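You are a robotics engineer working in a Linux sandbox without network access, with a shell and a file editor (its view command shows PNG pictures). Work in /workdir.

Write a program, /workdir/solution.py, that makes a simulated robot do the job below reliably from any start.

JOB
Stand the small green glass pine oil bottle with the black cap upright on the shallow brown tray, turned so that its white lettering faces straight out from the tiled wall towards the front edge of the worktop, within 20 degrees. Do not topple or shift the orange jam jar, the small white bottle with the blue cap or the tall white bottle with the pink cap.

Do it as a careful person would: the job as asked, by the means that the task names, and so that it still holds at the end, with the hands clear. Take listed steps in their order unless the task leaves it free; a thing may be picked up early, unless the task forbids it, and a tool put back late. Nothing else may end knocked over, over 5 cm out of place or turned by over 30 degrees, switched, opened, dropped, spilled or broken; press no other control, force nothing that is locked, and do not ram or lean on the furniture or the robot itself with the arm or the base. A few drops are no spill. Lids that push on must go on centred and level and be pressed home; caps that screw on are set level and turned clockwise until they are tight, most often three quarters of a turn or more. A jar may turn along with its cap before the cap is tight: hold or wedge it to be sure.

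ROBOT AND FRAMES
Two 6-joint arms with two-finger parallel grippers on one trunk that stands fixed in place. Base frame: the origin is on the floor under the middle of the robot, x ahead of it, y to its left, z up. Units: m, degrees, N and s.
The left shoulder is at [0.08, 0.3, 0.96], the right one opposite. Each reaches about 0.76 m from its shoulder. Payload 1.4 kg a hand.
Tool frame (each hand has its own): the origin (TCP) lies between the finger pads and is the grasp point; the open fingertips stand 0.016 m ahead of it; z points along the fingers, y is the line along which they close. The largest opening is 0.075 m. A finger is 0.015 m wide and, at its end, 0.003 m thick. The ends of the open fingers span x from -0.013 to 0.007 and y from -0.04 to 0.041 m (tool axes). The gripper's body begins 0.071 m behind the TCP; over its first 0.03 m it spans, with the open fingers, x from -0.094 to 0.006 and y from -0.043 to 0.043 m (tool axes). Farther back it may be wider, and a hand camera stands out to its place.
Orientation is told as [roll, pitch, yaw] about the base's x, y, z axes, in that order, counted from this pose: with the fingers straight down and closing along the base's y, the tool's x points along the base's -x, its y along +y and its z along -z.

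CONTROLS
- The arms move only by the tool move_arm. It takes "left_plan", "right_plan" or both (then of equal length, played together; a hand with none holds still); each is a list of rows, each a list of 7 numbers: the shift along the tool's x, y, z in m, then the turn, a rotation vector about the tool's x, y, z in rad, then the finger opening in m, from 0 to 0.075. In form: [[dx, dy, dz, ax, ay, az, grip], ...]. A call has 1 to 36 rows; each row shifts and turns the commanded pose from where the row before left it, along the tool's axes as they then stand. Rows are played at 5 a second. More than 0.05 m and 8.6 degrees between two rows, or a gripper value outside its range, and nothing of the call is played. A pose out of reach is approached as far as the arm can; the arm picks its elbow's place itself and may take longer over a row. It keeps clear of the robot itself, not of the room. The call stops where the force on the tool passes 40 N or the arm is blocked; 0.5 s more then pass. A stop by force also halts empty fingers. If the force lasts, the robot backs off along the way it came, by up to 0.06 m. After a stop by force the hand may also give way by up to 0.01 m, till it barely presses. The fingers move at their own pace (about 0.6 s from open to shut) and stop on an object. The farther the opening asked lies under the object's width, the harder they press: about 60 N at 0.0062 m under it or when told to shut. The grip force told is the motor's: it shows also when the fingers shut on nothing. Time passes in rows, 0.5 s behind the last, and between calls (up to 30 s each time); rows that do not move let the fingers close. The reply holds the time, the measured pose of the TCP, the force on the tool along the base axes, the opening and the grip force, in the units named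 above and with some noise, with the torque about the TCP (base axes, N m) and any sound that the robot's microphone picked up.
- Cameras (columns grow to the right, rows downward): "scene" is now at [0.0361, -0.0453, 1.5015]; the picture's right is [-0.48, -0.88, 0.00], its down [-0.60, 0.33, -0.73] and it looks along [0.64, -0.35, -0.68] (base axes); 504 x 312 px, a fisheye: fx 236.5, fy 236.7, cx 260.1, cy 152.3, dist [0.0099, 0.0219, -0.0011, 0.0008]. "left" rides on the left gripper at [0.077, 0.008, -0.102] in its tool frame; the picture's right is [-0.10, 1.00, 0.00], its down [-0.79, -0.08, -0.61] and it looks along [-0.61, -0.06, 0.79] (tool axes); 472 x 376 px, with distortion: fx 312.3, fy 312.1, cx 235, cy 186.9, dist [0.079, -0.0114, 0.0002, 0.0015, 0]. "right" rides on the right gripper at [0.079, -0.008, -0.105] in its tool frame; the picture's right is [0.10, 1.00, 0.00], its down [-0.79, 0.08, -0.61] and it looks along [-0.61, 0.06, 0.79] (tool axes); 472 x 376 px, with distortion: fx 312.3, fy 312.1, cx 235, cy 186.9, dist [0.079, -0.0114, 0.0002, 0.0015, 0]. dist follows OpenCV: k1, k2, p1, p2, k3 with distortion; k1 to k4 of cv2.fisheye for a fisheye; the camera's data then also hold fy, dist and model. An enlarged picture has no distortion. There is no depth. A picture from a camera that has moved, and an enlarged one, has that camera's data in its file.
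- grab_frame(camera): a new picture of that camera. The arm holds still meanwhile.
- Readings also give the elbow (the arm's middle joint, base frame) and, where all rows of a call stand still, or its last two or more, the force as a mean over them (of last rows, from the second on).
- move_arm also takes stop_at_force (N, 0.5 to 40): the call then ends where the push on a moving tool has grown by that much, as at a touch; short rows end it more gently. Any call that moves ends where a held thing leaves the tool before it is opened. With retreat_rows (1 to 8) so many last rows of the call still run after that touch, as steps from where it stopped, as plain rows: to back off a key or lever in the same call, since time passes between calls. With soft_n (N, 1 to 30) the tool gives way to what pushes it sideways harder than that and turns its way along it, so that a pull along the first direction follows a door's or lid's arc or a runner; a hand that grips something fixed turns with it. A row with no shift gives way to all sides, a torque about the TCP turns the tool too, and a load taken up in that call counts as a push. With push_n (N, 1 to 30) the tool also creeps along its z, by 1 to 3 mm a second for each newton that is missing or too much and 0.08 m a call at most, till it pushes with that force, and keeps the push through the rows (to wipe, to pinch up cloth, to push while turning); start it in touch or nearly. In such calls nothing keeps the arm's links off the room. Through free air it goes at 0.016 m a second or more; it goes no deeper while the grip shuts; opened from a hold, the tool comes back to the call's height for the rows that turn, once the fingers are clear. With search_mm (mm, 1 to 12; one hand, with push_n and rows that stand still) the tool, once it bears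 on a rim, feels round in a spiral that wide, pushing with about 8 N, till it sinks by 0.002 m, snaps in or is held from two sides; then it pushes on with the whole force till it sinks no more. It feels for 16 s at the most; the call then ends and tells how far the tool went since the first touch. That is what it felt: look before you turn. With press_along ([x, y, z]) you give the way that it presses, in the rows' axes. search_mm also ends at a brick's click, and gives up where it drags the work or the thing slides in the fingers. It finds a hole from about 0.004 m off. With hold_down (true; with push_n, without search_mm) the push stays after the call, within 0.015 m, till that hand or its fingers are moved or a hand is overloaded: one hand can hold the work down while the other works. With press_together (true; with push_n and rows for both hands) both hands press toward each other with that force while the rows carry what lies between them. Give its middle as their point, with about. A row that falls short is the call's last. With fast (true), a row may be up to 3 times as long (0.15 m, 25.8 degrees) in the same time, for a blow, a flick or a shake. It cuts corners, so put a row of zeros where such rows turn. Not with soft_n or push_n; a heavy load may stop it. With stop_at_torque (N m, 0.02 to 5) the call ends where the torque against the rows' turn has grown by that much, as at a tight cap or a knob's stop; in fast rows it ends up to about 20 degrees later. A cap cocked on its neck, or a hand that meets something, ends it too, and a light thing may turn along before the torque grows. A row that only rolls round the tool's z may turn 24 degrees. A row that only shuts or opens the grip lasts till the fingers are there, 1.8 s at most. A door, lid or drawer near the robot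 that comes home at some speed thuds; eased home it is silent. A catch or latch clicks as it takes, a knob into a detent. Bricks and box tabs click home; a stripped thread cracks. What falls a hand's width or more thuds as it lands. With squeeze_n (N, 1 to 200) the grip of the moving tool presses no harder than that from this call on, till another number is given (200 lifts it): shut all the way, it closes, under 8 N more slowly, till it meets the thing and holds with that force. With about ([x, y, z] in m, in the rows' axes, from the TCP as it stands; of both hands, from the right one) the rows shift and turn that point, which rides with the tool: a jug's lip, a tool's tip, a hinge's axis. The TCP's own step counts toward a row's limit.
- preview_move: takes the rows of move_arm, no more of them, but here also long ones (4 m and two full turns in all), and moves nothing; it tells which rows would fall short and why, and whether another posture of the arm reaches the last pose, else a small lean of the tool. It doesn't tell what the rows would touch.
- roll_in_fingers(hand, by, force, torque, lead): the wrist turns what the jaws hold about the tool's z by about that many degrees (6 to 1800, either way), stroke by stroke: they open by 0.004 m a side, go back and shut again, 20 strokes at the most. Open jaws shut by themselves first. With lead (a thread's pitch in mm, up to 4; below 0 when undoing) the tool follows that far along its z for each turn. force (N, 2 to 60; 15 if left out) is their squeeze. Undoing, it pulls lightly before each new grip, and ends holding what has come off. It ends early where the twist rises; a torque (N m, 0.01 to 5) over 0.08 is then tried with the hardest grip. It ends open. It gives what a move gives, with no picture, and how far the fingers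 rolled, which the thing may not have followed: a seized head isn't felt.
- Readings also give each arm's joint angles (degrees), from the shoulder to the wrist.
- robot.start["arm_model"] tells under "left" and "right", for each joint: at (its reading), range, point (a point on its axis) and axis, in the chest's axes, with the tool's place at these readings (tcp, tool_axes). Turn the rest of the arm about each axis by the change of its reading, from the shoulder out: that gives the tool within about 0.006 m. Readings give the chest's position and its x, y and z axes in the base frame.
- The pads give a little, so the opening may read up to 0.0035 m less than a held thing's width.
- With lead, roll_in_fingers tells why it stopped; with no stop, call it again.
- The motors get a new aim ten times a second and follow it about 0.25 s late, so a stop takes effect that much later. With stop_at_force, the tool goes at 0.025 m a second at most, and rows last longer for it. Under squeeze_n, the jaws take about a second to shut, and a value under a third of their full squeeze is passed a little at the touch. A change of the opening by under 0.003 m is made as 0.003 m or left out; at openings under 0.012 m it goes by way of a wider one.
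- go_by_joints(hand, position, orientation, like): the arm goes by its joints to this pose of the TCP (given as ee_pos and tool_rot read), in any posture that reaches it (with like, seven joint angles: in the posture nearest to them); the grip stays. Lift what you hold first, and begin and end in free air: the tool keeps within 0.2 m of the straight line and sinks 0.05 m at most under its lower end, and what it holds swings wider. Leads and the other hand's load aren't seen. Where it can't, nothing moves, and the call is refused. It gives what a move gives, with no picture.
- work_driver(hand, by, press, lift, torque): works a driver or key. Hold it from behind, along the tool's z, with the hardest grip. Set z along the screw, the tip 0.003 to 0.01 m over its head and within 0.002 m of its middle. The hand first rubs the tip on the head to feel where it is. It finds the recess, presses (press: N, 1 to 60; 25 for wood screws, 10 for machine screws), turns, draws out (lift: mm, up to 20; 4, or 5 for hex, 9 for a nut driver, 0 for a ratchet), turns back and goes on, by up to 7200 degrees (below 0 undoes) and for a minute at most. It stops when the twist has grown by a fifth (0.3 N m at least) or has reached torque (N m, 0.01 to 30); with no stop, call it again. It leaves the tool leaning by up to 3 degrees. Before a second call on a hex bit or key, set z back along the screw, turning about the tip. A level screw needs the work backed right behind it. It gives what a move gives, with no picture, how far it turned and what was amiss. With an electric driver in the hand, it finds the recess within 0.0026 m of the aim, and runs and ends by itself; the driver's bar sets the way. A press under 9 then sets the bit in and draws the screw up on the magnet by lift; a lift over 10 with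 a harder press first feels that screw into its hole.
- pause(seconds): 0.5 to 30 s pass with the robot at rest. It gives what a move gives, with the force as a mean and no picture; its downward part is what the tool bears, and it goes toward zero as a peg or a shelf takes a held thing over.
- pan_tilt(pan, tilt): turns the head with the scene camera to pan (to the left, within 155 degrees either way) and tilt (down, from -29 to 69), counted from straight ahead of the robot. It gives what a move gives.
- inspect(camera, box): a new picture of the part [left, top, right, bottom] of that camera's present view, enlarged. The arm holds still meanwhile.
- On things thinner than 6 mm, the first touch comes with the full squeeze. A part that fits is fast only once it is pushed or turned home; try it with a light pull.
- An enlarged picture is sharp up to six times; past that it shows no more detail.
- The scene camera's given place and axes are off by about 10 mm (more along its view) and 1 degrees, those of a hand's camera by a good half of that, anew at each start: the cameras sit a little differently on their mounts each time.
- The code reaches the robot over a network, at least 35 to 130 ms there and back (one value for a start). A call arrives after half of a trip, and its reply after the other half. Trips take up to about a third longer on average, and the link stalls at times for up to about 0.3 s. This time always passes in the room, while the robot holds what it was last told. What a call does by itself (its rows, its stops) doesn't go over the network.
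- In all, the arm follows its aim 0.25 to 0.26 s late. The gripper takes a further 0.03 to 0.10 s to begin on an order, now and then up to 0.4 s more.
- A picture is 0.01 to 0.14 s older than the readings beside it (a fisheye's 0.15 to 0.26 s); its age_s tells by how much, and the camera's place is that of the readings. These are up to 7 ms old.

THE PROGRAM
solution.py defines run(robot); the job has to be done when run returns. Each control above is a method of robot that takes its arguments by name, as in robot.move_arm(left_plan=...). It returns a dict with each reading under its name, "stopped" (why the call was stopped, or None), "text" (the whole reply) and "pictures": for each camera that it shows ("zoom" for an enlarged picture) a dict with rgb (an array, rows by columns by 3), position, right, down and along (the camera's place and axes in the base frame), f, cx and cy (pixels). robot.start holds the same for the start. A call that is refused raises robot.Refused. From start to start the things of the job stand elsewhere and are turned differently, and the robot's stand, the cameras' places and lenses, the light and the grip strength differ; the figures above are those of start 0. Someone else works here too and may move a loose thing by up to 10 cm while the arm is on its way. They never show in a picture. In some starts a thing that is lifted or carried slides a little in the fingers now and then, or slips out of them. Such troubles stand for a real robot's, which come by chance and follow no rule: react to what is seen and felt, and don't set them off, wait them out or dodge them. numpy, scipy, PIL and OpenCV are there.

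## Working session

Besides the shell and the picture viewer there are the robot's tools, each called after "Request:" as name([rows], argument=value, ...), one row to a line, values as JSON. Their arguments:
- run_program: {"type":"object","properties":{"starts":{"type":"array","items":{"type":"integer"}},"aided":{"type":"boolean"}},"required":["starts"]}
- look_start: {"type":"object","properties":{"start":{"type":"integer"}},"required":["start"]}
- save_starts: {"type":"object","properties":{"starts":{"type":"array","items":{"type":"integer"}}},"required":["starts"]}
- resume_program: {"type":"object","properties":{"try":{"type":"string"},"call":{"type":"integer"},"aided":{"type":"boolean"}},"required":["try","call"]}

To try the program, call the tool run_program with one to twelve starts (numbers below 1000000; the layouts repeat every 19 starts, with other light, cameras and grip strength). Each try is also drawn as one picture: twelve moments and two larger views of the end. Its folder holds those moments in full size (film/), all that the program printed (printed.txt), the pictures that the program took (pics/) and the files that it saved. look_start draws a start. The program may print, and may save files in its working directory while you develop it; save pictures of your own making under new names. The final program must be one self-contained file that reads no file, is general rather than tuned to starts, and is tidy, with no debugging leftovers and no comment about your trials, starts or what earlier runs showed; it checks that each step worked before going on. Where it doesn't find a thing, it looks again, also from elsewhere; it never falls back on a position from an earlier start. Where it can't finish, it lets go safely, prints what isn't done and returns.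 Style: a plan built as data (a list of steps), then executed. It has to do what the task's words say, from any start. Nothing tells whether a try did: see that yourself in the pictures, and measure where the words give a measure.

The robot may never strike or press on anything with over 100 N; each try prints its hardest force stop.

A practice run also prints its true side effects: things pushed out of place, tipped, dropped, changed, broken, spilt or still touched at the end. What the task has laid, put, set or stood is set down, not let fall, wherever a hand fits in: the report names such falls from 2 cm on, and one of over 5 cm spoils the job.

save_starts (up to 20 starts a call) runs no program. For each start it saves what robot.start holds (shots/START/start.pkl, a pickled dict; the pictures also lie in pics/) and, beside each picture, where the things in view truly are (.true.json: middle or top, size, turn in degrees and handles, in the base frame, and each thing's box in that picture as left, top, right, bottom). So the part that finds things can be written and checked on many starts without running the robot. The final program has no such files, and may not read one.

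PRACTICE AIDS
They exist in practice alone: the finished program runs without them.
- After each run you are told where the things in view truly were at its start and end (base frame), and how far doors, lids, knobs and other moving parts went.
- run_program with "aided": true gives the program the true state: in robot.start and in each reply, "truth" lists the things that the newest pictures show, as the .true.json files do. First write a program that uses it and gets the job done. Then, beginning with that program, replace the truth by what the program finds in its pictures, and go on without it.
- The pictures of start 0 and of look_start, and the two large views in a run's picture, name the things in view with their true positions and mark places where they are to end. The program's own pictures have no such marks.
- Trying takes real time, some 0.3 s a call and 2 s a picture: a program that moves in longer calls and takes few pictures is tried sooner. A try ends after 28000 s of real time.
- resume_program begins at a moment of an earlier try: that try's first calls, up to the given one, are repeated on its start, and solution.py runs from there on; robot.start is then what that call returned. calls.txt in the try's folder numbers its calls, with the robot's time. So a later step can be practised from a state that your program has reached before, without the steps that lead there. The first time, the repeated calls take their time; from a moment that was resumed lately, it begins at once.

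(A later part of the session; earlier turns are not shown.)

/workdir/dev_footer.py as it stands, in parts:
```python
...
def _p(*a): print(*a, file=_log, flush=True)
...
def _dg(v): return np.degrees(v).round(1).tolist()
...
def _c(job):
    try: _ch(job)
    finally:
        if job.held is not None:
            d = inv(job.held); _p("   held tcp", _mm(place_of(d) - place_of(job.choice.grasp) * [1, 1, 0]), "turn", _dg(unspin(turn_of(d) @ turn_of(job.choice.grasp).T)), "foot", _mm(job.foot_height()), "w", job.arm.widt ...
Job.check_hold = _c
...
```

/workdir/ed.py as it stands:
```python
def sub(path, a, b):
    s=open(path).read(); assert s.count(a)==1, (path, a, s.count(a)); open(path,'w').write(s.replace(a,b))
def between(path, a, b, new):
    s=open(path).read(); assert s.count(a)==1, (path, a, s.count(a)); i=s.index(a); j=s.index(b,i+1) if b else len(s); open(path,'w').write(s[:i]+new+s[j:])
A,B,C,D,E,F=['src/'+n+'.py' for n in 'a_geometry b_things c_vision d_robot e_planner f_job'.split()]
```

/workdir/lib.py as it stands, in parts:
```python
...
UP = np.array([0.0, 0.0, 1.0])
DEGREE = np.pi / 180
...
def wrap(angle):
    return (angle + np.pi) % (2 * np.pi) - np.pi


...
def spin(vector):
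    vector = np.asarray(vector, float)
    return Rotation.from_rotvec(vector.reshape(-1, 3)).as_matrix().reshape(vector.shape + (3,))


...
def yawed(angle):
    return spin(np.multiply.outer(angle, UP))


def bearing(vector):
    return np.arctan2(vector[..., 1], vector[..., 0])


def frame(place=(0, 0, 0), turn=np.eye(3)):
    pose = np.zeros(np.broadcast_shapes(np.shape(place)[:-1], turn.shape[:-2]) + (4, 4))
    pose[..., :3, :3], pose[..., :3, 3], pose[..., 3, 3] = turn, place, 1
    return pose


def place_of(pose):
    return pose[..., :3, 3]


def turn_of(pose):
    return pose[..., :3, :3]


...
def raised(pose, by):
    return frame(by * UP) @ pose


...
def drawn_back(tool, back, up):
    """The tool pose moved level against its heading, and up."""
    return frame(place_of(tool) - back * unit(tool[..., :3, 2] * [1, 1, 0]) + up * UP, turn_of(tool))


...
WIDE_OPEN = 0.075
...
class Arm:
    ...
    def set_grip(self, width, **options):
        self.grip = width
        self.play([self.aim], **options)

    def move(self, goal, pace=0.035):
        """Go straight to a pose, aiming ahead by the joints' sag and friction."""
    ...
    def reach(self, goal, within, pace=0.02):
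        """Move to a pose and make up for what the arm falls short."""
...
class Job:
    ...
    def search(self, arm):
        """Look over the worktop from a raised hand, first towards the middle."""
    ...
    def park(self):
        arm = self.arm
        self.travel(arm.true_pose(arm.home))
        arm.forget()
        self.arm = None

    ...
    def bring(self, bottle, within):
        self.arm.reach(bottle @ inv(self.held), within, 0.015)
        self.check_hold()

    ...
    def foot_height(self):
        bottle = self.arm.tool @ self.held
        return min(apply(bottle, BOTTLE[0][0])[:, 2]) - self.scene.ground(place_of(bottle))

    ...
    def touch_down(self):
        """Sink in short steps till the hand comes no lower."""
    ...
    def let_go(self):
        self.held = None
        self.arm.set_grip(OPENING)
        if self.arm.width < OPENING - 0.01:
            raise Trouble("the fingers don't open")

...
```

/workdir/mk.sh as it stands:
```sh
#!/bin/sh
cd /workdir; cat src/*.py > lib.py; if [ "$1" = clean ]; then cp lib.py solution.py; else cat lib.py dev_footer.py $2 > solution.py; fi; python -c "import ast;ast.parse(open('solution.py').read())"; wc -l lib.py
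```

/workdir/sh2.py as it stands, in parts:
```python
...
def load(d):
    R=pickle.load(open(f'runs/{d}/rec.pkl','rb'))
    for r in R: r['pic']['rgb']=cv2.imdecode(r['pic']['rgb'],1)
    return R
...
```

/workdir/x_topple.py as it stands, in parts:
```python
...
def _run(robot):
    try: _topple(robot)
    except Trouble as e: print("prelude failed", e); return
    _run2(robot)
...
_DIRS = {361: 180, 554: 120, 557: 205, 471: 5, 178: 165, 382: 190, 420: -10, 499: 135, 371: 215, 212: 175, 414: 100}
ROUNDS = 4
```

```bash
cd /workdir && for s in 0 4; do grep -A9 PUSH runs/021_start$s/log.txt | cut -c1-330 | grep -v "pic\|held"; done; grep -A12 TOPPLED runs/021_start5/log.txt | cut -c1-220
```

```text
PUSH 180.0 0.6
   #28 t54.7 mv [607, 108, 1010] err [0, -1, 2] [0.3, -0.2, 0.2] sag [-0.3, -1.0, -0.1, -1.3, -0.5, -0.1] w 0.0352 B [601, 123, 990] yaw -59.0 tilt 0 q [19, 24, 90, 2, 93, 2] aim [603, 119, 1024] read [602, 120, 1005] F [4.5, -1.3, -1.4]
   #30 t59.3 mv [584, 105, 1048] err [1, -3, 60] [-2.9, -8.4, 0.0] sag [-0.6, 2.5, 0.9, 2.5, -0.8, 0.5] w 0.0352 B [582, 116, 1030] yaw -66.0 tilt 40 q [23, 22, 124, -68, 99, -8] aim [576, 121, 993] read [576, 118, 1044] F [-6.7, 1.7, 12.4]
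   #31 t61.4 mv [584, 104, 1045] err [2, -4, 57] [-3.1, -8.1, -0.5] sag [-0.3, 2.2, 0.7, 2.5, -0.2, 0.3] w 0.0352 B [582, 115, 1030] yaw -66.0 tilt 40 q [23, 22, 124, -68, 99, -8] aim [571, 126, 936] read [576, 117, 1041] F [-14.9, -0.2, 22.7]
   #32 t63.8 mv [584, 105, 1046] err [2, -3, 58] [-3.3, -8.6, -0.2] sag [-0.2, 1.8, 0.6, 2.5, -0.1, 0.2] w 0.0352 B [583, 116, 1031] yaw -66.0 tilt 41 q [23, 22, 124, -69, 99, -8] aim [571, 125, 940] read [576, 118, 1042] F [-11.6, 1.1, 20.9]
   #33 t66.2 mv [584, 105, 1047] err [2, -3, 58] [-3.1, -8.6, -0.2] sag [-0.1, 1.7, 0.6, 2.5, -0.1, 0.3] w 0.0352 B [583, 116, 1031] yaw -66.0 tilt 41 q [23, 22, 124, -69, 99, -8] aim [572, 123, 944] read [577, 117, 1043] F [-12.4, 1.7, 19.1]
END 66.2 33 137 B [583, 116, 1031] yaw -66.0 tilt 41
PUSH 120.0 0.6
   #29 t57.7 mv [609, 125, 979] err [1, -3, 3] [-0.4, -0.3, -0.2] sag [0.1, -1.0, 0.0, -1.4, 0.3, -0.3] w 0.0351 B [600, 122, 989] yaw -60.0 tilt 3 q [20, 27, 88, 5, 95, 4] aim [606, 115, 1010] read [605, 118, 993] F [5.8, -2.1, -2.3]
   #31 t62.5 mv [598, 152, 998] err [5, 2, 44] [-1.5, -5.6, -0.1] sag [0.5, 2.5, 0.8, 0.2, 0.8, -0.7] w 0.0351 B [590, 147, 1006] yaw -64.0 tilt 38 q [12, 21, 119, -50, 80, 22] aim [591, 144, 975] read [594, 145, 1012] F [-3.8, 3.2, 11.2]
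   #32 t64.5 mv [598, 151, 995] err [5, 1, 42] [-1.4, -5.4, -0.0] sag [0.4, 2.5, 0.7, 0.8, 0.6, -0.4] w 0.0351 B [590, 147, 1006] yaw -63.0 tilt 38 q [12, 22, 119, -50, 81, 22] aim [583, 142, 927] read [594, 144, 1009] F [-12.8, 8.4, 21.0]
   #33 t66.5 mv [598, 151, 995] err [5, 1, 42] [-1.5, -5.4, -0.1] sag [0.3, 2.5, 0.7, 1.2, 0.5, -0.4] w 0.0351 B [590, 146, 1006] yaw -64.0 tilt 38 q [12, 22, 119, -50, 81, 22] aim [583, 142, 925] read [594, 144, 1009] F [-12.8, 6.7, 21.4]
   #34 t68.5 mv [598, 151, 996] err [5, 1, 42] [-1.7, -5.4, -0.2] sag [0.4, 2.5, 0.7, 1.4, 0.5, -0.4] w 0.0351 B [590, 147, 1006] yaw -63.0 tilt 38 q [12, 22, 119, -50, 80, 22] aim [583, 142, 924] read [594, 144, 1009] F [-10.9, 7.0, 20.7]
END 68.5 34 142 B [590, 147, 1006] yaw -63.0 tilt 38
TOPPLED
== survey () #44
   pic13 tray fit [522, -41, 907]
   pic14 fit None 0.1 B [615, 96, 932] yaw 108.0 tilt 90
   pic14 fit ([580, 81, 921], 'axis', [0.95, 0.31, 0.03], 'dir', 24.5, 0.71, 0.0) 0.1 B [615, 96, 932] yaw 108.0 tilt 90
   tray [522, -41, 907] 89.5 facing 179.5 {'jam ': [682, -145], 'blue': [540, -101], 'pink': [563, -321], 'pile': [640, 252]} bottle [576, 80, 926] ['the bottle is not upright', 'the bottle is not on the tray', 'the bott
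== choose a hand () #48
   TROUBLE no hand can get at the bottle and the tray safely
== recover () #48
== survey () #48
   pic16 tray fit [522, -41, 907]
   pic17 fit None 0.1 B [615, 96, 932] yaw 108.0 tilt 90
   pic17 fit ([580, 81, 921], 'axis', [0.95, 0.31, 0.03], 'dir', 24.4, 0.71, 0.0) 0.1 B [615, 96, 932] yaw 108.0 tilt 90
```

```bash
cd /workdir && python - <<'E'
from ed import *
between('x_topple.py',"    xs = np.arange(0.60, 0.5","def _run(robot):",'''    level = job.scene.level; t0 = place_of(job.scene.tray) - [0.52, -0.04, level]
    heading = np.clip(wrap(angle - np.pi), -0.8, 0.5); d = -np.array([np.cos(heading), np.sin(heading), 0])
    foot = frame(t0 + [0.60, 0.12, level], yawed(heading - bearing(arm.tool[:3, 2])) @ turn_of(now)); _p("PUSH", _dg(angle))
    job.bring(raised(foot, 0.03), 0.01)
    arm.move(raised(arm.tool, 0.012 - job.foot_height())); job.touch_down(); foot = place_of(arm.tool @ job.held); job.let_go()
    tool = frame(foot + 0.082 * UP, turn_of(arm.tool)); arm.reach(tool, 0.004); arm.set_grip(0.0, squeeze_n=2)
    for a in (12, 24, 36):
        arm.move(frame(foot + 0.0165 * d + spin(np.cross(UP, d) * a * DEGREE) @ (0.080 * UP - 0.0165 * d), turn_of(tool)), 0.01)
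    arm.set_grip(WIDE_OPEN, squeeze_n=200); arm.move(drawn_back(arm.tool, 0.0, 0.07)); job.park(); _p("TOPPLED")
''')
E
./mk.sh dev x_topple.py
```

```text
1181 lib.py
```

Request:
run_program(starts=[0,1,2], aided=true)

```text
start 0: the program ran to its end; ended at 210 s after 128 calls; force stops 0; side effects: none; picture: runs/022_start0/film.png
truly, at the start (base frame, m): pine oil bottle middle [0.68, 0.15, 0.959], turned -40.0 degrees; finds tray middle [0.52, -0.04, 0.921], turned -90.0 degrees; ink remover bottle middle [0.54, -0.1, 0.968], turned -90.0 degrees; preserve jar middle [0.69, -0.08, 0.966], turned 12.0 degrees; silk wash bottle middle [0.551, -0.32, 1.005], turned 79.0 degrees; scouring sponge middle [0.628, 0.249, 0.987]; sponge middle [0.625, 0.24, 0.928]; dish cloth middle [0.641, 0.249, 0.953], its own corners [[0.64, 0.297, 0.946], [0.634, 0.291, 0.947], [0.569, 0.276, 0.941], [0.585, 0.281, 0.95]], 38% lying open; room light switch middle [0.245, -0.79, 1.174], turned to 10.0 degrees (shut -10.0, open 10.0); lid middle [0.68, 0.15, 0.997], turned -40.0 degrees; second filling valve middle [0.408, -0.672, 1.368], turned to -0.0 degrees (shut 0.0, open 90.0)
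truly, at the end (base frame, m): pine oil bottle middle [0.532, -0.034, 0.963], turned -89.0 degrees; finds tray middle [0.52, -0.04, 0.921], turned -90.0 degrees; ink remover bottle middle [0.54, -0.1, 0.968], turned -90.0 degrees; preserve jar middle [0.69, -0.08, 0.966], turned 12.0 degrees; silk wash bottle middle [0.551, -0.32, 1.005], turned 79.0 degrees; scouring sponge middle [0.628, 0.249, 0.987]; sponge middle [0.625, 0.24, 0.928]; dish cloth middle [0.641, 0.249, 0.953], its own corners [[0.64, 0.297, 0.946], [0.634, 0.291, 0.947], [0.569, 0.276, 0.941], [0.585, 0.281, 0.95]], 38% lying open; lid middle [0.532, -0.034, 1.001], turned -89.0 degrees; second filling valve middle [0.408, -0.672, 1.368], turned to -0.0 degrees (shut 0.0, open 90.0)
truly, parts that move: room light switch turns from -10 (shut) to 10 (open) degrees: 10 at the start, 10 to 10 on the way, 10 at the end; second filling valve turns from 0 (shut) to 90 (open) degrees: -0 at the start, -0 to -0 on the way, -0 at the end; tap spout turns from -37 (shut) to 20 (open) degrees: -37 at the start, -37 to -37 on the way, -37 at the end; cold tap turns from 0 (shut) to 90 (open) degrees: 0 at the start, 0 to 0 on the way, 0 at the end; hot tap turns from 0 (shut) to 90 (open) degrees: -0 at the start, -0 to -0 on the way, -0 at the end
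Done: the bottle stands on the tray with its lettering facing out from the wall.

start 1: the program ran to its end; ended at 441 s after 251 calls; force stops 0; side effects: none; picture: runs/022_start1/film.png
truly, at the start (base frame, m): pine oil bottle middle [0.68, 0.15, 0.959], turned -40.0 degrees; finds tray middle [0.52, -0.04, 0.921], turned -90.0 degrees; ink remover bottle middle [0.54, -0.1, 0.968], turned -90.0 degrees; preserve jar middle [0.672, -0.003, 0.966], turned -45.0 degrees; silk wash bottle middle [0.577, -0.256, 1.005], turned 31.0 degrees; scouring sponge middle [0.628, 0.249, 0.987]; sponge middle [0.625, 0.24, 0.928]; dish cloth middle [0.641, 0.249, 0.953], its own corners [[0.64, 0.297, 0.946], [0.634, 0.291, 0.947], [0.569, 0.276, 0.941], [0.585, 0.281, 0.95]], 38% lying open; lid middle [0.68, 0.15, 0.997], turned -40.0 degrees
truly, at the end (base frame, m): pine oil bottle middle [0.531, -0.027, 0.963], turned -91.0 degrees; finds tray middle [0.52, -0.04, 0.921], turned -90.0 degrees; ink remover bottle middle [0.54, -0.1, 0.968], turned -90.0 degrees; preserve jar middle [0.672, -0.003, 0.966], turned -45.0 degrees; silk wash bottle middle [0.577, -0.256, 1.005], turned 31.0 degrees; scouring sponge middle [0.628, 0.249, 0.988]; sponge middle [0.625, 0.24, 0.928]; dish cloth middle [0.641, 0.249, 0.953], its own corners [[0.64, 0.297, 0.946], [0.634, 0.291, 0.947], [0.569, 0.276, 0.941], [0.585, 0.281, 0.95]], 38% lying open; room light switch middle [0.245, -0.79, 1.174], turned to 10.0 degrees (shut -10.0, open 10.0); lid middle [0.531, -0.027, 1.001], turned -91.0 degrees; second filling valve middle [0.408, -0.672, 1.368], turned to -0.0 degrees (shut 0.0, open 90.0)
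truly, parts that move: tap spout turns from -37 (shut) to 20 (open) degrees: -37 at the start, -37 to -37 on the way, -37 at the end; cold tap turns from 0 (shut) to 90 (open) degrees: 0 at the start, 0 to 0 on the way, 0 at the end; hot tap turns from 0 (shut) to 90 (open) degrees: -0 at the start, -0 to -0 on the way, -0 at the end; room light switch turns from -10 (shut) to 10 (open) degrees: 10 at the start, 10 to 10 on the way, 10 at the end; second filling valve turns from 0 (shut) to 90 (open) degrees: -0 at the start, -0 to -0 on the way, -0 at the end
Could not lift: the bottle has slid too far down in the fingers.
Could not lift: the bottle has slid too far down in the fingers.
Could not lift: the bottle has slid too far down in the fingers.
Done: the bottle stands on the tray with its lettering facing out from the wall.

start 2: the program ran to its end; ended at 213 s after 125 calls; force stops 0; side effects: none; picture: runs/022_start2/film.png
truly, at the start (base frame, m): pine oil bottle middle [0.68, 0.15, 0.959], turned -40.0 degrees; finds tray middle [0.52, -0.04, 0.921], turned -90.0 degrees; ink remover bottle middle [0.54, -0.1, 0.968], turned -90.0 degrees; preserve jar middle [0.684, -0.023, 0.966], turned -1.0 degrees; silk wash bottle middle [0.583, -0.219, 1.005], turned -102.0 degrees; scouring sponge middle [0.628, 0.249, 0.987]; sponge middle [0.625, 0.24, 0.928]; dish cloth middle [0.641, 0.249, 0.953], its own corners [[0.64, 0.297, 0.946], [0.634, 0.291, 0.947], [0.569, 0.276, 0.941], [0.585, 0.281, 0.95]], 38% lying open; room light switch middle [0.245, -0.79, 1.174], turned to 10.0 degrees (shut -10.0, open 10.0); lid middle [0.68, 0.15, 0.997], turned -40.0 degrees; second filling valve middle [0.408, -0.672, 1.368],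 turned to -0.0 degrees (shut 0.0, open 90.0)
truly, at the end (base frame, m): pine oil bottle middle [0.526, -0.032, 0.963], turned -93.0 degrees; finds tray middle [0.52, -0.04, 0.921], turned -90.0 degrees; ink remover bottle middle [0.54, -0.1, 0.968], turned -90.0 degrees; preserve jar middle [0.684, -0.023, 0.966], turned -1.0 degrees; silk wash bottle middle [0.583, -0.219, 1.005], turned -102.0 degrees; scouring sponge middle [0.628, 0.249, 0.987]; sponge middle [0.625, 0.24, 0.928]; dish cloth middle [0.641, 0.249, 0.953], its own corners [[0.64, 0.297, 0.946], [0.634, 0.291, 0.947], [0.569, 0.276, 0.941], [0.585, 0.281, 0.95]], 38% lying open; room light switch middle [0.245, -0.79, 1.174], turned to 10.0 degrees (shut -10.0, open 10.0); lid middle [0.526, -0.032, 1.001], turned -93.0 degrees; second filling valve middle [0.408, -0.672, 1.368], turned to -0.0 degrees (shut 0.0, open 90.0)
truly, parts that move: room light switch turns from -10 (shut) to 10 (open) degrees: 10 at the start, 10 to 10 on the way, 10 at the end; second filling valve turns from 0 (shut) to 90 (open) degrees: -0 at the start, -0 to -0 on the way, -0 at the end; tap spout turns from -37 (shut) to 20 (open) degrees: -37 at the start, -37 to -37 on the way, -37 at the end; cold tap turns from 0 (shut) to 90 (open) degrees: 0 at the start, 0 to 0 on the way, 0 at the end; hot tap turns from 0 (shut) to 90 (open) degrees: -0 at the start, -0 to -0 on the way, -0 at the end
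Done: the bottle stands on the tray with its lettering facing out from the wall.
```

```bash
cd /workdir && cat > brief.py <<'E'
import sys,re
# brief.py RUN_startS [from-marker] : one short line per event
L=open(f'runs/{sys.argv[1]}/log.txt').read()
if len(sys.argv)>2: L=L[L.index(sys.argv[2]):]
out=[];last=None
for l in L.split('\n'):
    b=re.search(r'B (\[.*?\]) yaw (\S+) tilt (\d+)',l); b=f"{b[1].replace(' ','')}y{float(b[2]):.0f}t{b[3]}" if b else None
    if l.startswith('=='): out.append('\n'+l[3:].split('(')[0].strip()[:9]+':')
    elif 'choice' in l: c=l.split(); ch=f"c{c[1]}{c[2][0]} t{c[4]} h{c[6]}>{c[7]}"; out.append(ch)
    elif 'held tcp' in l: out.append('z'+re.search(r'tcp (\[.*?\])',l)[1].replace(' ',''))
    elif ' fit ' in l and 'tray' not in l:
        m=re.search(r'pic(\d+) fit (None|.*?([\d.]+), ([\d.]+)\) )',l); out.append(f"p{m[1]}:"+('None' if m[2]=='None' else f"{m[3]}/{m[4]}"))
    elif 'learn' in l: out.append('L'+re.search(r'learn (\[.*?\] \[.*?\])',l)[1].replace(' ',''))
    elif 'TROUBLE' in l or '!!' in l or 'sound' in l or 'PUSH' in l or 'TOPP' in l or 'SLIP' in l: out.append(l.strip()[:90])
    if b and b!=last and ' mv ' not in l or (b and b!=last and '-v' in sys.argv): out.append(b); last=b
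print(' '.join(out))
E
python brief.py 022_start0 PUSH | head -14 | cut -c1-400; echo; python brief.py 022_start1 PUSH | cut -c1-330 | grep -v "^check\|^choose\|^sight\|^see\|^let\|^withd\|^set" | head -42
```

```text
PUSH 180.0 p11:0.6/0.78 [600,122,989]y-45t0 z[-3,3,49] TOPPLED 
survey: p14:0.68/0.86 [561,118,959]y-45t0 p14:0.54/0.0 
choose a : c0.2l t55.0 h-31.1>-74.5 
check the: 
sight the: L[4,1,-1][-0.0,4.6,-2.3] 
choose th: c0.2l t55.0 h-31.1>-74.5 
hover bef: p17:0.69/0.82 L[-16,-4,5][1.3,0.9,-0.0] 
close in: c0.2l t55.0 h-31.1>-74.5 p18:0.7/0.74 L[-1,-2,-1][4.0,4.5,-0.0] 
line up: c0.2l t55.0 h-31.1>-74.5 p19:0.71/0.74 L[-2,4,0][3.6,4.3,-0.0] 
bring the: c0.2l t55.0 h-31.1>-74.5 p20:0.62/0.71 L[-1,2,-1][3.1,3.7,-0.0] p21:0.67/0.7 L[-2,1,-1][3.0,3.9,-0.0] 
grip: p22:0.57/0.76 [560,117,959]y-45t0 z[-1,1,39] 
lift: p23:0.58/0.74 [540,130,987]y-45t0 z[-1,4,38] 
see that : 
carry the: p26:0.58/0.74 [538,116,988]y-49t1 z[-2,5,38] p27:0.6/0.72 [535,98,985]y-54t0 z[-1,4,38] p28:0.58/0.73 [535,84,984]y-58t1 z[-1,1,39] p29:0.56/0.68 [530,68,985]y-63t0 z[-1,2,39] p30:0.57/0.66 [529,50,987]y-67t0 z[0,1,39] p31:0.57/0.64 [526,36,988]y-72t0 z[-1,3,39] p32:0.57/0.64 [526,16,988]y-76t0 z[-1,2,39] p33:0.57/0.61 [523,-1,988]y-81t1 z[0,2,39] p34:0.55/0.63 [523,-17,987]y-86t0 z[-1,

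PUSH 120.0 p11:0.55/0.63 [603,123,996]y-98t2 z[-3,2,41] TOPPLED 
survey: p14:0.67/0.86 [585,154,959]y-98t0 p14:0.55/0.0 
hover bef: p17:0.64/0.86 L[-20,-7,6][-0.4,2.0,0.0] 
close in: c5.2l t55.0 h17.7>26.0 p18:0.63/0.84 L[-13,-2,-3][-0.6,5.4,0.0] 
line up: c5.2l t55.0 h17.7>26.0 p19:0.65/0.6 L[-6,0,0][-1.0,5.1,0.0] 
bring the: c5.2l t55.0 h17.7>26.0 p20:0.54/0.62 L[-1,1,-2][-0.8,1.5,0.0] p21:0.53/0.6 L[-4,2,-1][-0.8,4.4,0.0] p22:0.56/0.63 L[-4,1,0][-1.3,4.9,0.0] 
grip: p23:0.49/0.72 [586,151,959]y-97t0 z[0,0,42] 
lift: p24:0.6/0.86 [564,147,966]y-94t0 z[0,-1,63] TROUBLE the bottle has slid too far down in the fingers 
recover: 
survey: p27:0.66/0.86 [580,142,959]y-94t0 p27:0.52/0.0 
hover bef: p29:0.59/0.87 L[-20,5,3][2.1,2.3,-0.0] 
close in: c1.2l t55.0 h-10.5>-4.0 p30:0.61/0.82 L[-9,-1,-3][0.8,2.0,-0.0] 
line up: c1.2l t55.0 h-10.5>-4.0 p31:0.61/0.71 L[-9,1,-2][1.0,5.6,-0.0] 
bring the: c1.2l t55.0 h-10.5>-4.0 p32:0.55/0.63 L[-4,1,-2][1.4,6.4,-0.0] p33:0.59/0.64 L[-3,3,-2][1.3,5.3,-0.0] p34:0.57/0.67 L[-3,3,0][1.2,4.8,-0.0] 
grip: p35:0.52/0.76 z[1,0,40] 
lift: p36:0.58/0.86 [556,145,963]y-91t1 z[-3,0,65] TROUBLE the bottle has slid too far down in the fingers 
recover: 
survey: p39:0.67/0.87 [568,141,959]y-91t0 p39:0.49/0.0 
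hover bef: p41:0.62/0.87 L[-21,-7,8][0.6,1.6,-0.0] 
close in: c0.7l t55.0 h-1.3>1.0 p42:0.62/0.83 L[-12,0,-2][1.4,4.3,-0.0] 
line up: c0.7l t55.0 h-1.3>1.0 p43:0.6/0.74 L[-7,1,-1][0.9,4.4,-0.0] 
bring the: c0.7l t55.0 h-1.3>1.0 p44:0.56/0.62 L[-3,3,-1][0.7,5.2,-0.0] 
grip: p45:0.49/0.73 [568,140,959]y-91t0 z[-3,0,39] 
lift: p46:0.56/0.83 [545,142,963]y-87t1 z[-6,0,60] TROUBLE the bottle has slid too far down in the fingers 
recover: 
survey: p49:0.67/0.87 [553,137,959]y-86t0 p49:0.51/0.0 
hover bef: p51:0.63/0.87 L[-13,-2,-3][3.4,1.2,-0.0] 
close in: c0.4l t50.0 h-41.5>-44.0 p52:0.67/0.85 L[-6,1,-3][4.8,4.0,-0.0] 
line up: c0.4l t50.0 h-41.5>-44.0 p53:0.65/0.72 L[-4,1,-3][2.1,1.4,-0.0] 
bring the: c0.4l t50.0 h-41.5>-44.0 p54:0.58/0.76 L[-2,0,-3][2.7,2.0,-0.0] p55:0.57/0.74 L[-2,-1,-1][2.3,1.9,-0.0] p56:0.58/0.74 L[-2,0,-1][2.4,2.0,-0.0] 
grip: p57:0.53/0.74 [552,136,959]y-87t0 z[0,-1,34] 
lift: p58:0.56/0.82 [533,152,983]y-88t2 z[0,-1,36] 
carry the: p61:0.57/0.82 [532,132,982]y-88t3 z[0,-1,36] p62:0.55/0.82 [528,110,980]y-88t2 z[0,-1,36] p63:0.55/0.81 [527,88,980]y-88t2 z[0,-2,36] p64:0.55/0.82 [526,69,981]y-89t2 z[0,-1,36] p65:0.56/0.82 [521,46,984]y-89t2 z[1,-1,37] p66:0.61/0.88 [519,26,980]y-90t4 z[1,-1,40] p67:0.61/0.88 [519,6,985]y-90t4 z[1,-1,40] p68:0.62/0
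lower: p71:0.57/0.88 [515,-16,967]y-91t3 z[1,-2,40] 
survey: p74:0.57/0.86 [531,-27,963]y-91t0 p74:0.48/0.0
```

```bash
cd /workdir && python - <<'E'
from ed import *
between('x_topple.py',"    heading = np.clip(","def _run(robot):",'''    heading = np.clip(wrap(angle - np.pi), -0.6, 0.2)
    foot = frame(t0 + [0.60, 0.11, level], yawed(heading - bearing(arm.tool[:3, 2])) @ turn_of(now)); _p("PUSH", _dg(angle))
    job.bring(raised(foot, 0.07), 0.01)
    arm.move(frame(place_of(foot) + 0.07 * UP, spin(np.cross(UP, d) * 34 * DEGREE) @ turn_of(foot)) @ inv(job.held)); job.held = None
    arm.set_grip(WIDE_OPEN); arm.move(drawn_back(arm.tool, 0.0, 0.07)); job.park(); _p("TOPPLED")
''')
sub('x_topple.py',"ROUNDS = 4","ROUNDS = 5")
E
./mk.sh dev x_topple.py
```

```text
1181 lib.py
```

Request:
run_program(starts=[0,2,6], aided=true)

```text
start 0: the program ran to its end; ended at 368 s after 246 calls; force stops 0; side effects: none; picture: runs/023_start0/film.png
truly, at the start (base frame, m): pine oil bottle middle [0.68, 0.15, 0.959], turned -40.0 degrees; finds tray middle [0.52, -0.04, 0.921], turned -90.0 degrees; ink remover bottle middle [0.54, -0.1, 0.968], turned -90.0 degrees; preserve jar middle [0.69, -0.08, 0.966], turned 12.0 degrees; silk wash bottle middle [0.551, -0.32, 1.005], turned 79.0 degrees; scouring sponge middle [0.628, 0.249, 0.987]; sponge middle [0.625, 0.24, 0.928]; dish cloth middle [0.641, 0.249, 0.953], its own corners [[0.64, 0.297, 0.946], [0.634, 0.291, 0.947], [0.569, 0.276, 0.941], [0.585, 0.281, 0.95]], 38% lying open; room light switch middle [0.245, -0.79, 1.174], turned to 10.0 degrees (shut -10.0, open 10.0); lid middle [0.68, 0.15, 0.997], turned -40.0 degrees; second filling valve middle [0.408, -0.672, 1.368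], turned to -0.0 degrees (shut 0.0, open 90.0)
truly, at the end (base frame, m): pine oil bottle middle [0.524, -0.045, 0.963], turned -89.0 degrees; finds tray middle [0.511, -0.056, 0.921], turned -83.0 degrees; ink remover bottle middle [0.538, -0.112, 0.968], turned -83.0 degrees; preserve jar middle [0.69, -0.08, 0.966], turned 12.0 degrees; silk wash bottle middle [0.551, -0.32, 1.005], turned 79.0 degrees; scouring sponge middle [0.628, 0.249, 0.987]; sponge middle [0.625, 0.24, 0.928]; dish cloth middle [0.641, 0.249, 0.953], its own corners [[0.64, 0.297, 0.946], [0.634, 0.291, 0.947], [0.569, 0.276, 0.941], [0.585, 0.281, 0.95]], 38% lying open; lid middle [0.524, -0.045, 1.001], turned -89.0 degrees; second filling valve middle [0.408, -0.672, 1.368], turned to -0.0 degrees (shut 0.0, open 90.0)
truly, parts that move: room light switch turns from -10 (shut) to 10 (open) degrees: 10 at the start, 10 to 10 on the way, 10 at the end; second filling valve turns from 0 (shut) to 90 (open) degrees: -0 at the start, -0 to -0 on the way, -0 at the end; tap spout turns from -37 (shut) to 20 (open) degrees: -37 at the start, -37 to -37 on the way, -37 at the end; cold tap turns from 0 (shut) to 90 (open) degrees: 0 at the start, 0 to 0 on the way, 0 at the end; hot tap turns from 0 (shut) to 90 (open) degrees: -0 at the start, -0 to -0 on the way, -0 at the end
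Could not lower: the left hand stays 0.013 m from where it is sent.
Done: the bottle stands on the tray with its lettering facing out from the wall.

start 2: the program ran to its end; ended at 461 s after 291 calls; force stops 0; side effects: none; picture: runs/023_start2/film.png
truly, at the start (base frame, m): pine oil bottle middle [0.68, 0.15, 0.959], turned -40.0 degrees; finds tray middle [0.52, -0.04, 0.921], turned -90.0 degrees; ink remover bottle middle [0.54, -0.1, 0.968], turned -90.0 degrees; preserve jar middle [0.684, -0.023, 0.966], turned -1.0 degrees; silk wash bottle middle [0.583, -0.219, 1.005], turned -102.0 degrees; scouring sponge middle [0.628, 0.249, 0.987]; sponge middle [0.625, 0.24, 0.928]; dish cloth middle [0.641, 0.249, 0.953], its own corners [[0.64, 0.297, 0.946], [0.634, 0.291, 0.947], [0.569, 0.276, 0.941], [0.585, 0.281, 0.95]], 38% lying open; room light switch middle [0.245, -0.79, 1.174], turned to 10.0 degrees (shut -10.0, open 10.0); lid middle [0.68, 0.15, 0.997], turned -40.0 degrees; second filling valve middle [0.408, -0.672, 1.368], turned to -0.0 degrees (shut 0.0, open 90.0)
truly, at the end (base frame, m): pine oil bottle middle [0.533, -0.038, 0.963], turned -92.0 degrees; finds tray middle [0.52, -0.04, 0.921], turned -90.0 degrees; ink remover bottle middle [0.54, -0.1, 0.968], turned -90.0 degrees; preserve jar middle [0.684, -0.023, 0.966], turned -1.0 degrees; silk wash bottle middle [0.583, -0.219, 1.005], turned -102.0 degrees; scouring sponge middle [0.628, 0.249, 0.987]; sponge middle [0.625, 0.24, 0.928]; dish cloth middle [0.641, 0.249, 0.953], its own corners [[0.64, 0.297, 0.946], [0.634, 0.291, 0.947], [0.569, 0.276, 0.941], [0.585, 0.281, 0.95]], 38% lying open; room light switch middle [0.245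, -0.79, 1.174], turned to 10.0 degrees (shut -10.0, open 10.0); lid middle [0.533, -0.038, 1.001], turned -92.0 degrees; second filling valve middle [0.408, -0.672, 1.368], turned to -0.0 degrees (shut 0.0, open 90.0)
truly, parts that move: room light switch turns from -10 (shut) to 10 (open) degrees: 10 at the start, 10 to 10 on the way, 10 at the end; second filling valve turns from 0 (shut) to 90 (open) degrees: -0 at the start, -0 to -0 on the way, -0 at the end; tap spout turns from -37 (shut) to 20 (open) degrees: -37 at the start, -37 to -37 on the way, -37 at the end; cold tap turns from 0 (shut) to 90 (open) degrees: 0 at the start, 0 to 0 on the way, 0 at the end; hot tap turns from 0 (shut) to 90 (open) degrees: -0 at the start, -0 to -0 on the way, -0 at the end
Done: the bottle stands on the tray with its lettering facing out from the wall.

start 6: the program ran to its end; ended at 312 s after 206 calls; force stops 0; side effects: none; picture: runs/023_start6/film.png
truly, at the start (base frame, m): pine oil bottle middle [0.68, 0.15, 0.959], turned -40.0 degrees; finds tray middle [0.52, -0.04, 0.921], turned -90.0 degrees; ink remover bottle middle [0.54, -0.1, 0.968], turned -90.0 degrees; preserve jar middle [0.708, -0.127, 0.966], turned -159.0 degrees; silk wash bottle middle [0.581, -0.239, 1.005], turned 126.0 degrees; scouring sponge middle [0.628, 0.249, 0.987]; sponge middle [0.625, 0.24, 0.928]; dish cloth middle [0.641, 0.249, 0.953], its own corners [[0.64, 0.297, 0.946], [0.634, 0.291, 0.947], [0.569, 0.276, 0.941], [0.585, 0.281, 0.95]], 38% lying open; lid middle [0.68, 0.15, 0.997], turned -40.0 degrees
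truly, at the end (base frame, m): pine oil bottle middle [0.521, -0.041, 0.963], turned -89.0 degrees; finds tray middle [0.517, -0.059, 0.921], turned -86.0 degrees; ink remover bottle middle [0.54, -0.114, 0.968], turned -86.0 degrees; preserve jar middle [0.708, -0.127, 0.966], turned -159.0 degrees; silk wash bottle middle [0.581, -0.239, 1.005], turned 126.0 degrees; scouring sponge middle [0.628, 0.249, 0.987]; sponge middle [0.625, 0.24, 0.928]; dish cloth middle [0.641, 0.249, 0.953], its own corners [[0.64, 0.297, 0.946], [0.634, 0.291, 0.947], [0.569, 0.276, 0.941], [0.585, 0.281, 0.95]], 38% lying open; room light switch middle [0.245, -0.79, 1.174], turned to 10.0 degrees (shut -10.0, open 10.0); lid middle [0.521, -0.041, 1.001], turned -89.0 degrees; second filling valve middle [0.408, -0.672, 1.368], turned to -0.0 degrees (shut 0.0, open 90.0)
truly, parts that move: tap spout turns from -37 (shut) to 20 (open) degrees: -37 at the start, -37 to -37 on the way, -37 at the end; cold tap turns from 0 (shut) to 90 (open) degrees: 0 at the start, 0 to 0 on the way, 0 at the end; hot tap turns from 0 (shut) to 90 (open) degrees: -0 at the start, -0 to -0 on the way, -0 at the end; room light switch turns from -10 (shut) to 10 (open) degrees: 10 at the start, 10 to 10 on the way, 10 at the end; second filling valve turns from 0 (shut) to 90 (open) degrees: -0 at the start, -0 to -0 on the way, -0 at the end
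Done: the bottle stands on the tray with its lettering facing out from the wall.
```

```bash
cd /workdir && python brief.py 023_start0 TOPPLED | cut -c1-520 | grep -v "^check\|^choose\|^sight\|^see\|^let\|^withd" | head -13; grep "^   tray" runs/023_start[026]/log.txt | cut -c5-60; grep -h "choice" runs/023_start[026]/log.txt | grep "tilt 45\|tilt 52" | cut -c1-130 | awk 'NR%5==0'; python - <<'E'
from sh2 import *
for s in (0,6):
    R=load(f'023_start{s}'); last=None
    for i,r in enumerate(R):
        t=r['truth'].get('finds tray')
        if t and t['centre']!=last: last=t['centre']; print(s,i,r['step'][:20],last,r['truth']['pine oil bottle']['centre'],r['truth']['pine oil bottle']['tilt'])
E
```

```text
TOPPLED 
survey: p14:0.28/0.62 [532,163,932]y89t90 p14:0.61/0.87 
hover bef: p17:0.59/0.0 L[-24,3,13][0.0,2.2,0.3] 
close in: c2.1l t45.0 h-0.4>50.0 p18:0.51/0.0 L[-13,-4,6][0.0,2.9,-0.8] 
line up: c2.1l t45.0 h-0.4>50.0 p19:0.69/0.0 L[-8,0,14][-0.1,-9.7,1.3] 
bring the: c2.1l t45.0 h-0.4>50.0 p20:0.65/0.0 L[-2,-1,-4][0.0,4.7,-1.9] p21:0.67/0.0 L[-2,0,-4][0.0,3.6,-1.1] p22:0.65/0.0 L[0,-1,-1][0.0,1.4,-0.7] 
grip: p23:0.62/0.0 [532,163,932]y90t90 z[-2,1,40] 
lift: p24:0.61/0.0 [511,165,955]y90t90 z[-2,1,40] 
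carry the: p27:0.63/0.0 [507,171,951]y86t88 z[-2,1,41] p28:0.59/0.0 [503,177,952]y83t86 z[-1,1,41] p29:0.61/0.0 [501,183,952]y80t83 z[-1,1,42] p30:0.61/0.0 [498,189,955]y77t80 z[-2,1,41] p31:0.6/0.0 [498,192,956]y74t78 z[-2,1,41] p32:0.62/0.0 [498,196,957]y70t74 z[-2,1,41] p33:0.64/0.0 [497,199,957]y66t71 z[-2,1,43] p34:0.62/0.0 [494,204,961]y62t67 z[-3,1,43] p35:0.62/0.0 [494,204,961]y58t64 z[-3,1,43] p36:0.63/0.0 [495,207,961]y54t60 z[-2,1,43] p37:0.62/0.0 [497,208,963]y50t56 z[-2,1,44] p38:0.62/0.0 [497,207,965]
lower: p53:0.61/0.0 [531,162,963]y-11t0 z[-2,1,41] 
set the b: 
survey: p56:0.68/0.82 [548,166,959]y-16t0 p56:0.49/0.0 
hover bef: p58:0.77/0.79 L[0,-16,15][2.9,-2.3,-0.0] 
/023_start0/log.txt:   tray [523, -51, 930] 90.0 facing 
/023_start0/log.txt:   tray [523, -51, 930] 90.1 facing 
/023_start0/log.txt:   tray [513, -67, 931] 97.6 facing 
/023_start0/log.txt:   tray [513, -67, 931] 97.5 facing 
/023_start2/log.txt:   tray [518, -31, 925] 89.8 facing 
/023_start2/log.txt:   tray [518, -31, 925] 89.8 facing 
/023_start2/log.txt:   tray [518, -31, 925] 89.7 facing 
/023_start2/log.txt:   tray [518, -31, 925] 89.7 facing 
/023_start2/log.txt:   tray [518, -31, 925] 89.7 facing 
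/023_start6/log.txt:   tray [515, -27, 921] 90.9 facing 
/023_start6/log.txt:   tray [515, -27, 920] 91.0 facing 
/023_start6/log.txt:   tray [513, -46, 919] 95.3 facing 
/023_start6/log.txt:   tray [513, -46, 920] 95.3 facing 
   choice 2.1 left tilt 45.0 head -0.4 50.0 goal [532, 151, 930] [0.0, 0.0, 1.0] -102.0 elbow 96.7 1.5
   choice 6.5 left tilt 52.0 head 26.0 -90.0 goal [503, 128, 925] [0.0, 0.0, 1.0] -90.0 elbow 66.2 1.0
   choice 5.2 left tilt 45.0 head -12.3 50.0 goal [528, 171, 920] [0.0, 0.0, 1.0] -160.0 elbow 97.6 1.1
0 0 survey [0.52, -0.04, 0.921] [0.68, 0.15, 0.959] 0
0 54 survey [0.511, -0.056, 0.921] [0.548, 0.166, 0.959] 0
6 0 survey [0.52, -0.04, 0.921] [0.68, 0.15, 0.959] 0
6 50 survey [0.517, -0.059, 0.921] [0.551, 0.155, 0.959] 0
```

```bash
cd /workdir && wc -l src/*.py && cat mk.sh && cat src/a_geometry.py
```

```text
  117 src/a_geometry.py
   54 src/b_things.py
  282 src/c_vision.py
  195 src/d_robot.py
  166 src/e_planner.py
  367 src/f_job.py
 1181 total
#!/bin/sh
cd /workdir; cat src/*.py > lib.py; if [ "$1" = clean ]; then cp lib.py solution.py; else cat lib.py dev_footer.py $2 > solution.py; fi; python -c "import ast;ast.parse(open('solution.py').read())"; wc -l lib.py
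"""Stand the pine oil bottle upright on the tray with its lettering facing out from the wall.

The head camera finds the tray, the bottle and their neighbours. The hand camera then ties the
arm's readings to what the head saw, steers the grasp and watches the bottle while it is carried.
Poses are 4 x 4 matrices in the base frame; a bottle's origin is its foot, z its axis and x points
through the middle of its lettering.
"""
from typing import NamedTuple

import cv2
import numpy as np
from numpy.linalg import inv, norm
from scipy.linalg import block_diag
from scipy.spatial.transform import Rotation

UP = np.array([0.0, 0.0, 1.0])
DEGREE = np.pi / 180


class Trouble(Exception):
    """A step has not worked; the job starts over from a safe state."""


# ---------------------------------------------------------------- geometry

def unit(vector):
    return vector / norm(vector, axis=-1, keepdims=True)


def ramp(value, low, high):
    return np.clip((value - low) / (high - low), 0, 1)


def wrap(angle):
    return (angle + np.pi) % (2 * np.pi) - np.pi


def grid(*axes):
    return np.stack(np.meshgrid(*axes, indexing="ij"), -1).reshape(-1, len(axes))


def spin(vector):
    vector = np.asarray(vector, float)
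    return Rotation.from_rotvec(vector.reshape(-1, 3)).as_matrix().reshape(vector.shape + (3,))


def unspin(turn):
    return Rotation.from_matrix(turn.reshape(-1, 3, 3)).as_rotvec().reshape(turn.shape[:-1])


def yawed(angle):
    return spin(np.multiply.outer(angle, UP))


def bearing(vector):
    return np.arctan2(vector[..., 1], vector[..., 0])


def frame(place=(0, 0, 0), turn=np.eye(3)):
    pose = np.zeros(np.broadcast_shapes(np.shape(place)[:-1], turn.shape[:-2]) + (4, 4))
    pose[..., :3, :3], pose[..., :3, 3], pose[..., 3, 3] = turn, place, 1
    return pose


def place_of(pose):
    return pose[..., :3, 3]


def turn_of(pose):
    return pose[..., :3, :3]


def apply(pose, points):
    return points @ np.swapaxes(turn_of(pose), -1, -2) + place_of(pose)[..., None, :]


def difference(goal, pose):
    """Shift and rotation vector, in base axes, that take pose to goal."""
    return np.concatenate([place_of(goal) - place_of(pose), unspin(turn_of(goal) @ np.swapaxes(turn_of(pose), -1, -2))], -1)


def moved(pose, change):
    return frame(place_of(pose) + change[..., :3], spin(change[..., 3:]) @ turn_of(pose))


def raised(pose, by):
    return frame(by * UP) @ pose


def aligned(pose, axis):
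    """The pose turned the shortest way, about its origin, till its z lies along an axis."""
    normal = np.cross(pose[:3, 2], axis)
    angle = np.arctan2(norm(normal), pose[:3, 2] @ axis)
    return frame(place_of(pose), spin(normal * angle / (norm(normal) + 1e-12)) @ turn_of(pose))


def stands(pose):
    return pose[..., 2, 2] > 0.7


def pointing(heading, tilt):
    """Tool axes for fingers that lean from straight down towards a heading and close level."""
    return yawed(heading) @ spin([0, -tilt, 0]) @ np.diag([-1.0, 1.0, -1.0])


def drawn_back(tool, back, up):
    """The tool pose moved level against its heading, and up."""
    return frame(place_of(tool) - back * unit(tool[..., :3, 2] * [1, 1, 0]) + up * UP, turn_of(tool))


def rings(*profile, core=(0, 0)):
    """Points on a solid given by (height, radius) pairs, round a rectangle with these half sides."""
    angles = (np.arange(48) + 0.5) * np.pi / 24
    ring = np.c_[np.cos(angles), np.sin(angles)]
    return np.vstack([np.c_[radius * ring + np.sign(ring) * core, np.full(48, height)] for height, radius in profile])
```

```bash
cd /workdir && cat src/b_*.py
```

```text
# ---------------------------------------------------------------- what the things look like

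def greenness(rgb):
    r, g, b = np.moveaxis(rgb, -1, 0)
    return ramp(np.minimum(g - 0.75 * r - 0.25 * b, g - b) / (g + 10), 0.04, 0.2)


def darkness(rgb):
    return ramp(rgb.max(-1), 140, 70)


def glassiness(rgb):
    return np.maximum(greenness(rgb), 0.7 * darkness(rgb))


def brownness(rgb):
    r, g, b = np.moveaxis(rgb, -1, 0) + 3
    return ramp((r - b) / r, 0.12, 0.3) * ramp((r - g) / r, 0.08, 0.18) * ramp((r - b) / r, 0.8, 0.68)


def tinted(rgb, hue, width, saturation):
    hsv = cv2.cvtColor(rgb / np.float32(255), cv2.COLOR_RGB2HSV)
    off = abs((hsv[..., 0] - hue + 180) % 360 - 180)
    return ramp(off, 1.6 * width, width) * ramp(hsv[..., 1], 0.65 * saturation, saturation)


class Neighbour(NamedTuple):
    marks: tuple     # coloured discs: hue, its width, least saturation, height, radius
    bulk: tuple      # upright cylinders that hold it: radius, height
    care: float      # how much it matters not to touch it


RADIUS = 0.0185
BOTTLE = (  # convex parts: points, colour, number of outline points
    (rings((0.0, 0.0165), (0.002, RADIUS), (0.059, RADIUS), (0.062, 0.0172), (0.0695, 0.009)), glassiness, 90),
    (rings((0.069, 0.0105), (0.075, 0.0105)), darkness, 0),
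    (rings((0.0745, 0.0104), (0.0915, 0.0104), (0.093, 0.0089)), darkness, 36))
WORDS = (  # the lettering: lower and upper height, left and right end in degrees
    (0.0528, 0.0577, -51, 51),
    (0.0362, 0.0436, -50, 7), (0.0362, 0.0436, 14, 50),
    (0.0207, 0.0263, -25, -3), (0.0207, 0.0263, 3, 25))
STANDING = np.eye(3)[None]   # lettering that doesn't show is taken to face away, or down
LYING = yawed(np.arange(0, 360, 15) * DEGREE) @ spin([0, np.pi / 2, 0])
TRAY = ((rings((0.0005, 0.012), (0.009, 0.016), (0.013, 0.016), (0.014, 0.015), core=(0.072, 0.0368)), brownness, 160),)
TRAY_OUTSIDE, TRAY_INSIDE = np.array([0.088, 0.053]), np.array([0.079, 0.044])
TRAY_FLOOR, TRAY_RIM = 0.004, 0.014
NEIGHBOURS = {
    "jam jar": Neighbour(((44, 6, 0.45, 0.098, 0.030), (30, 6, 0.5, 0.045, 0.030)), ((0.037, 0.106),), 40),
    "blue-capped bottle": Neighbour(((218, 15, 0.4, 0.086, 0.012), (218, 15, 0.4, 0.036, 0.015)), ((0.023, 0.105),), 40),
    "pink-capped bottle": Neighbour(((337, 16, 0.22, 0.172, 0.017),), ((0.036, 0.19),), 40),
    "pile of sponges": Neighbour(((98, 9, 0.3, 0.079, 0.025),), ((0.064, 0.06), (0.043, 0.095)), 12),
}
```

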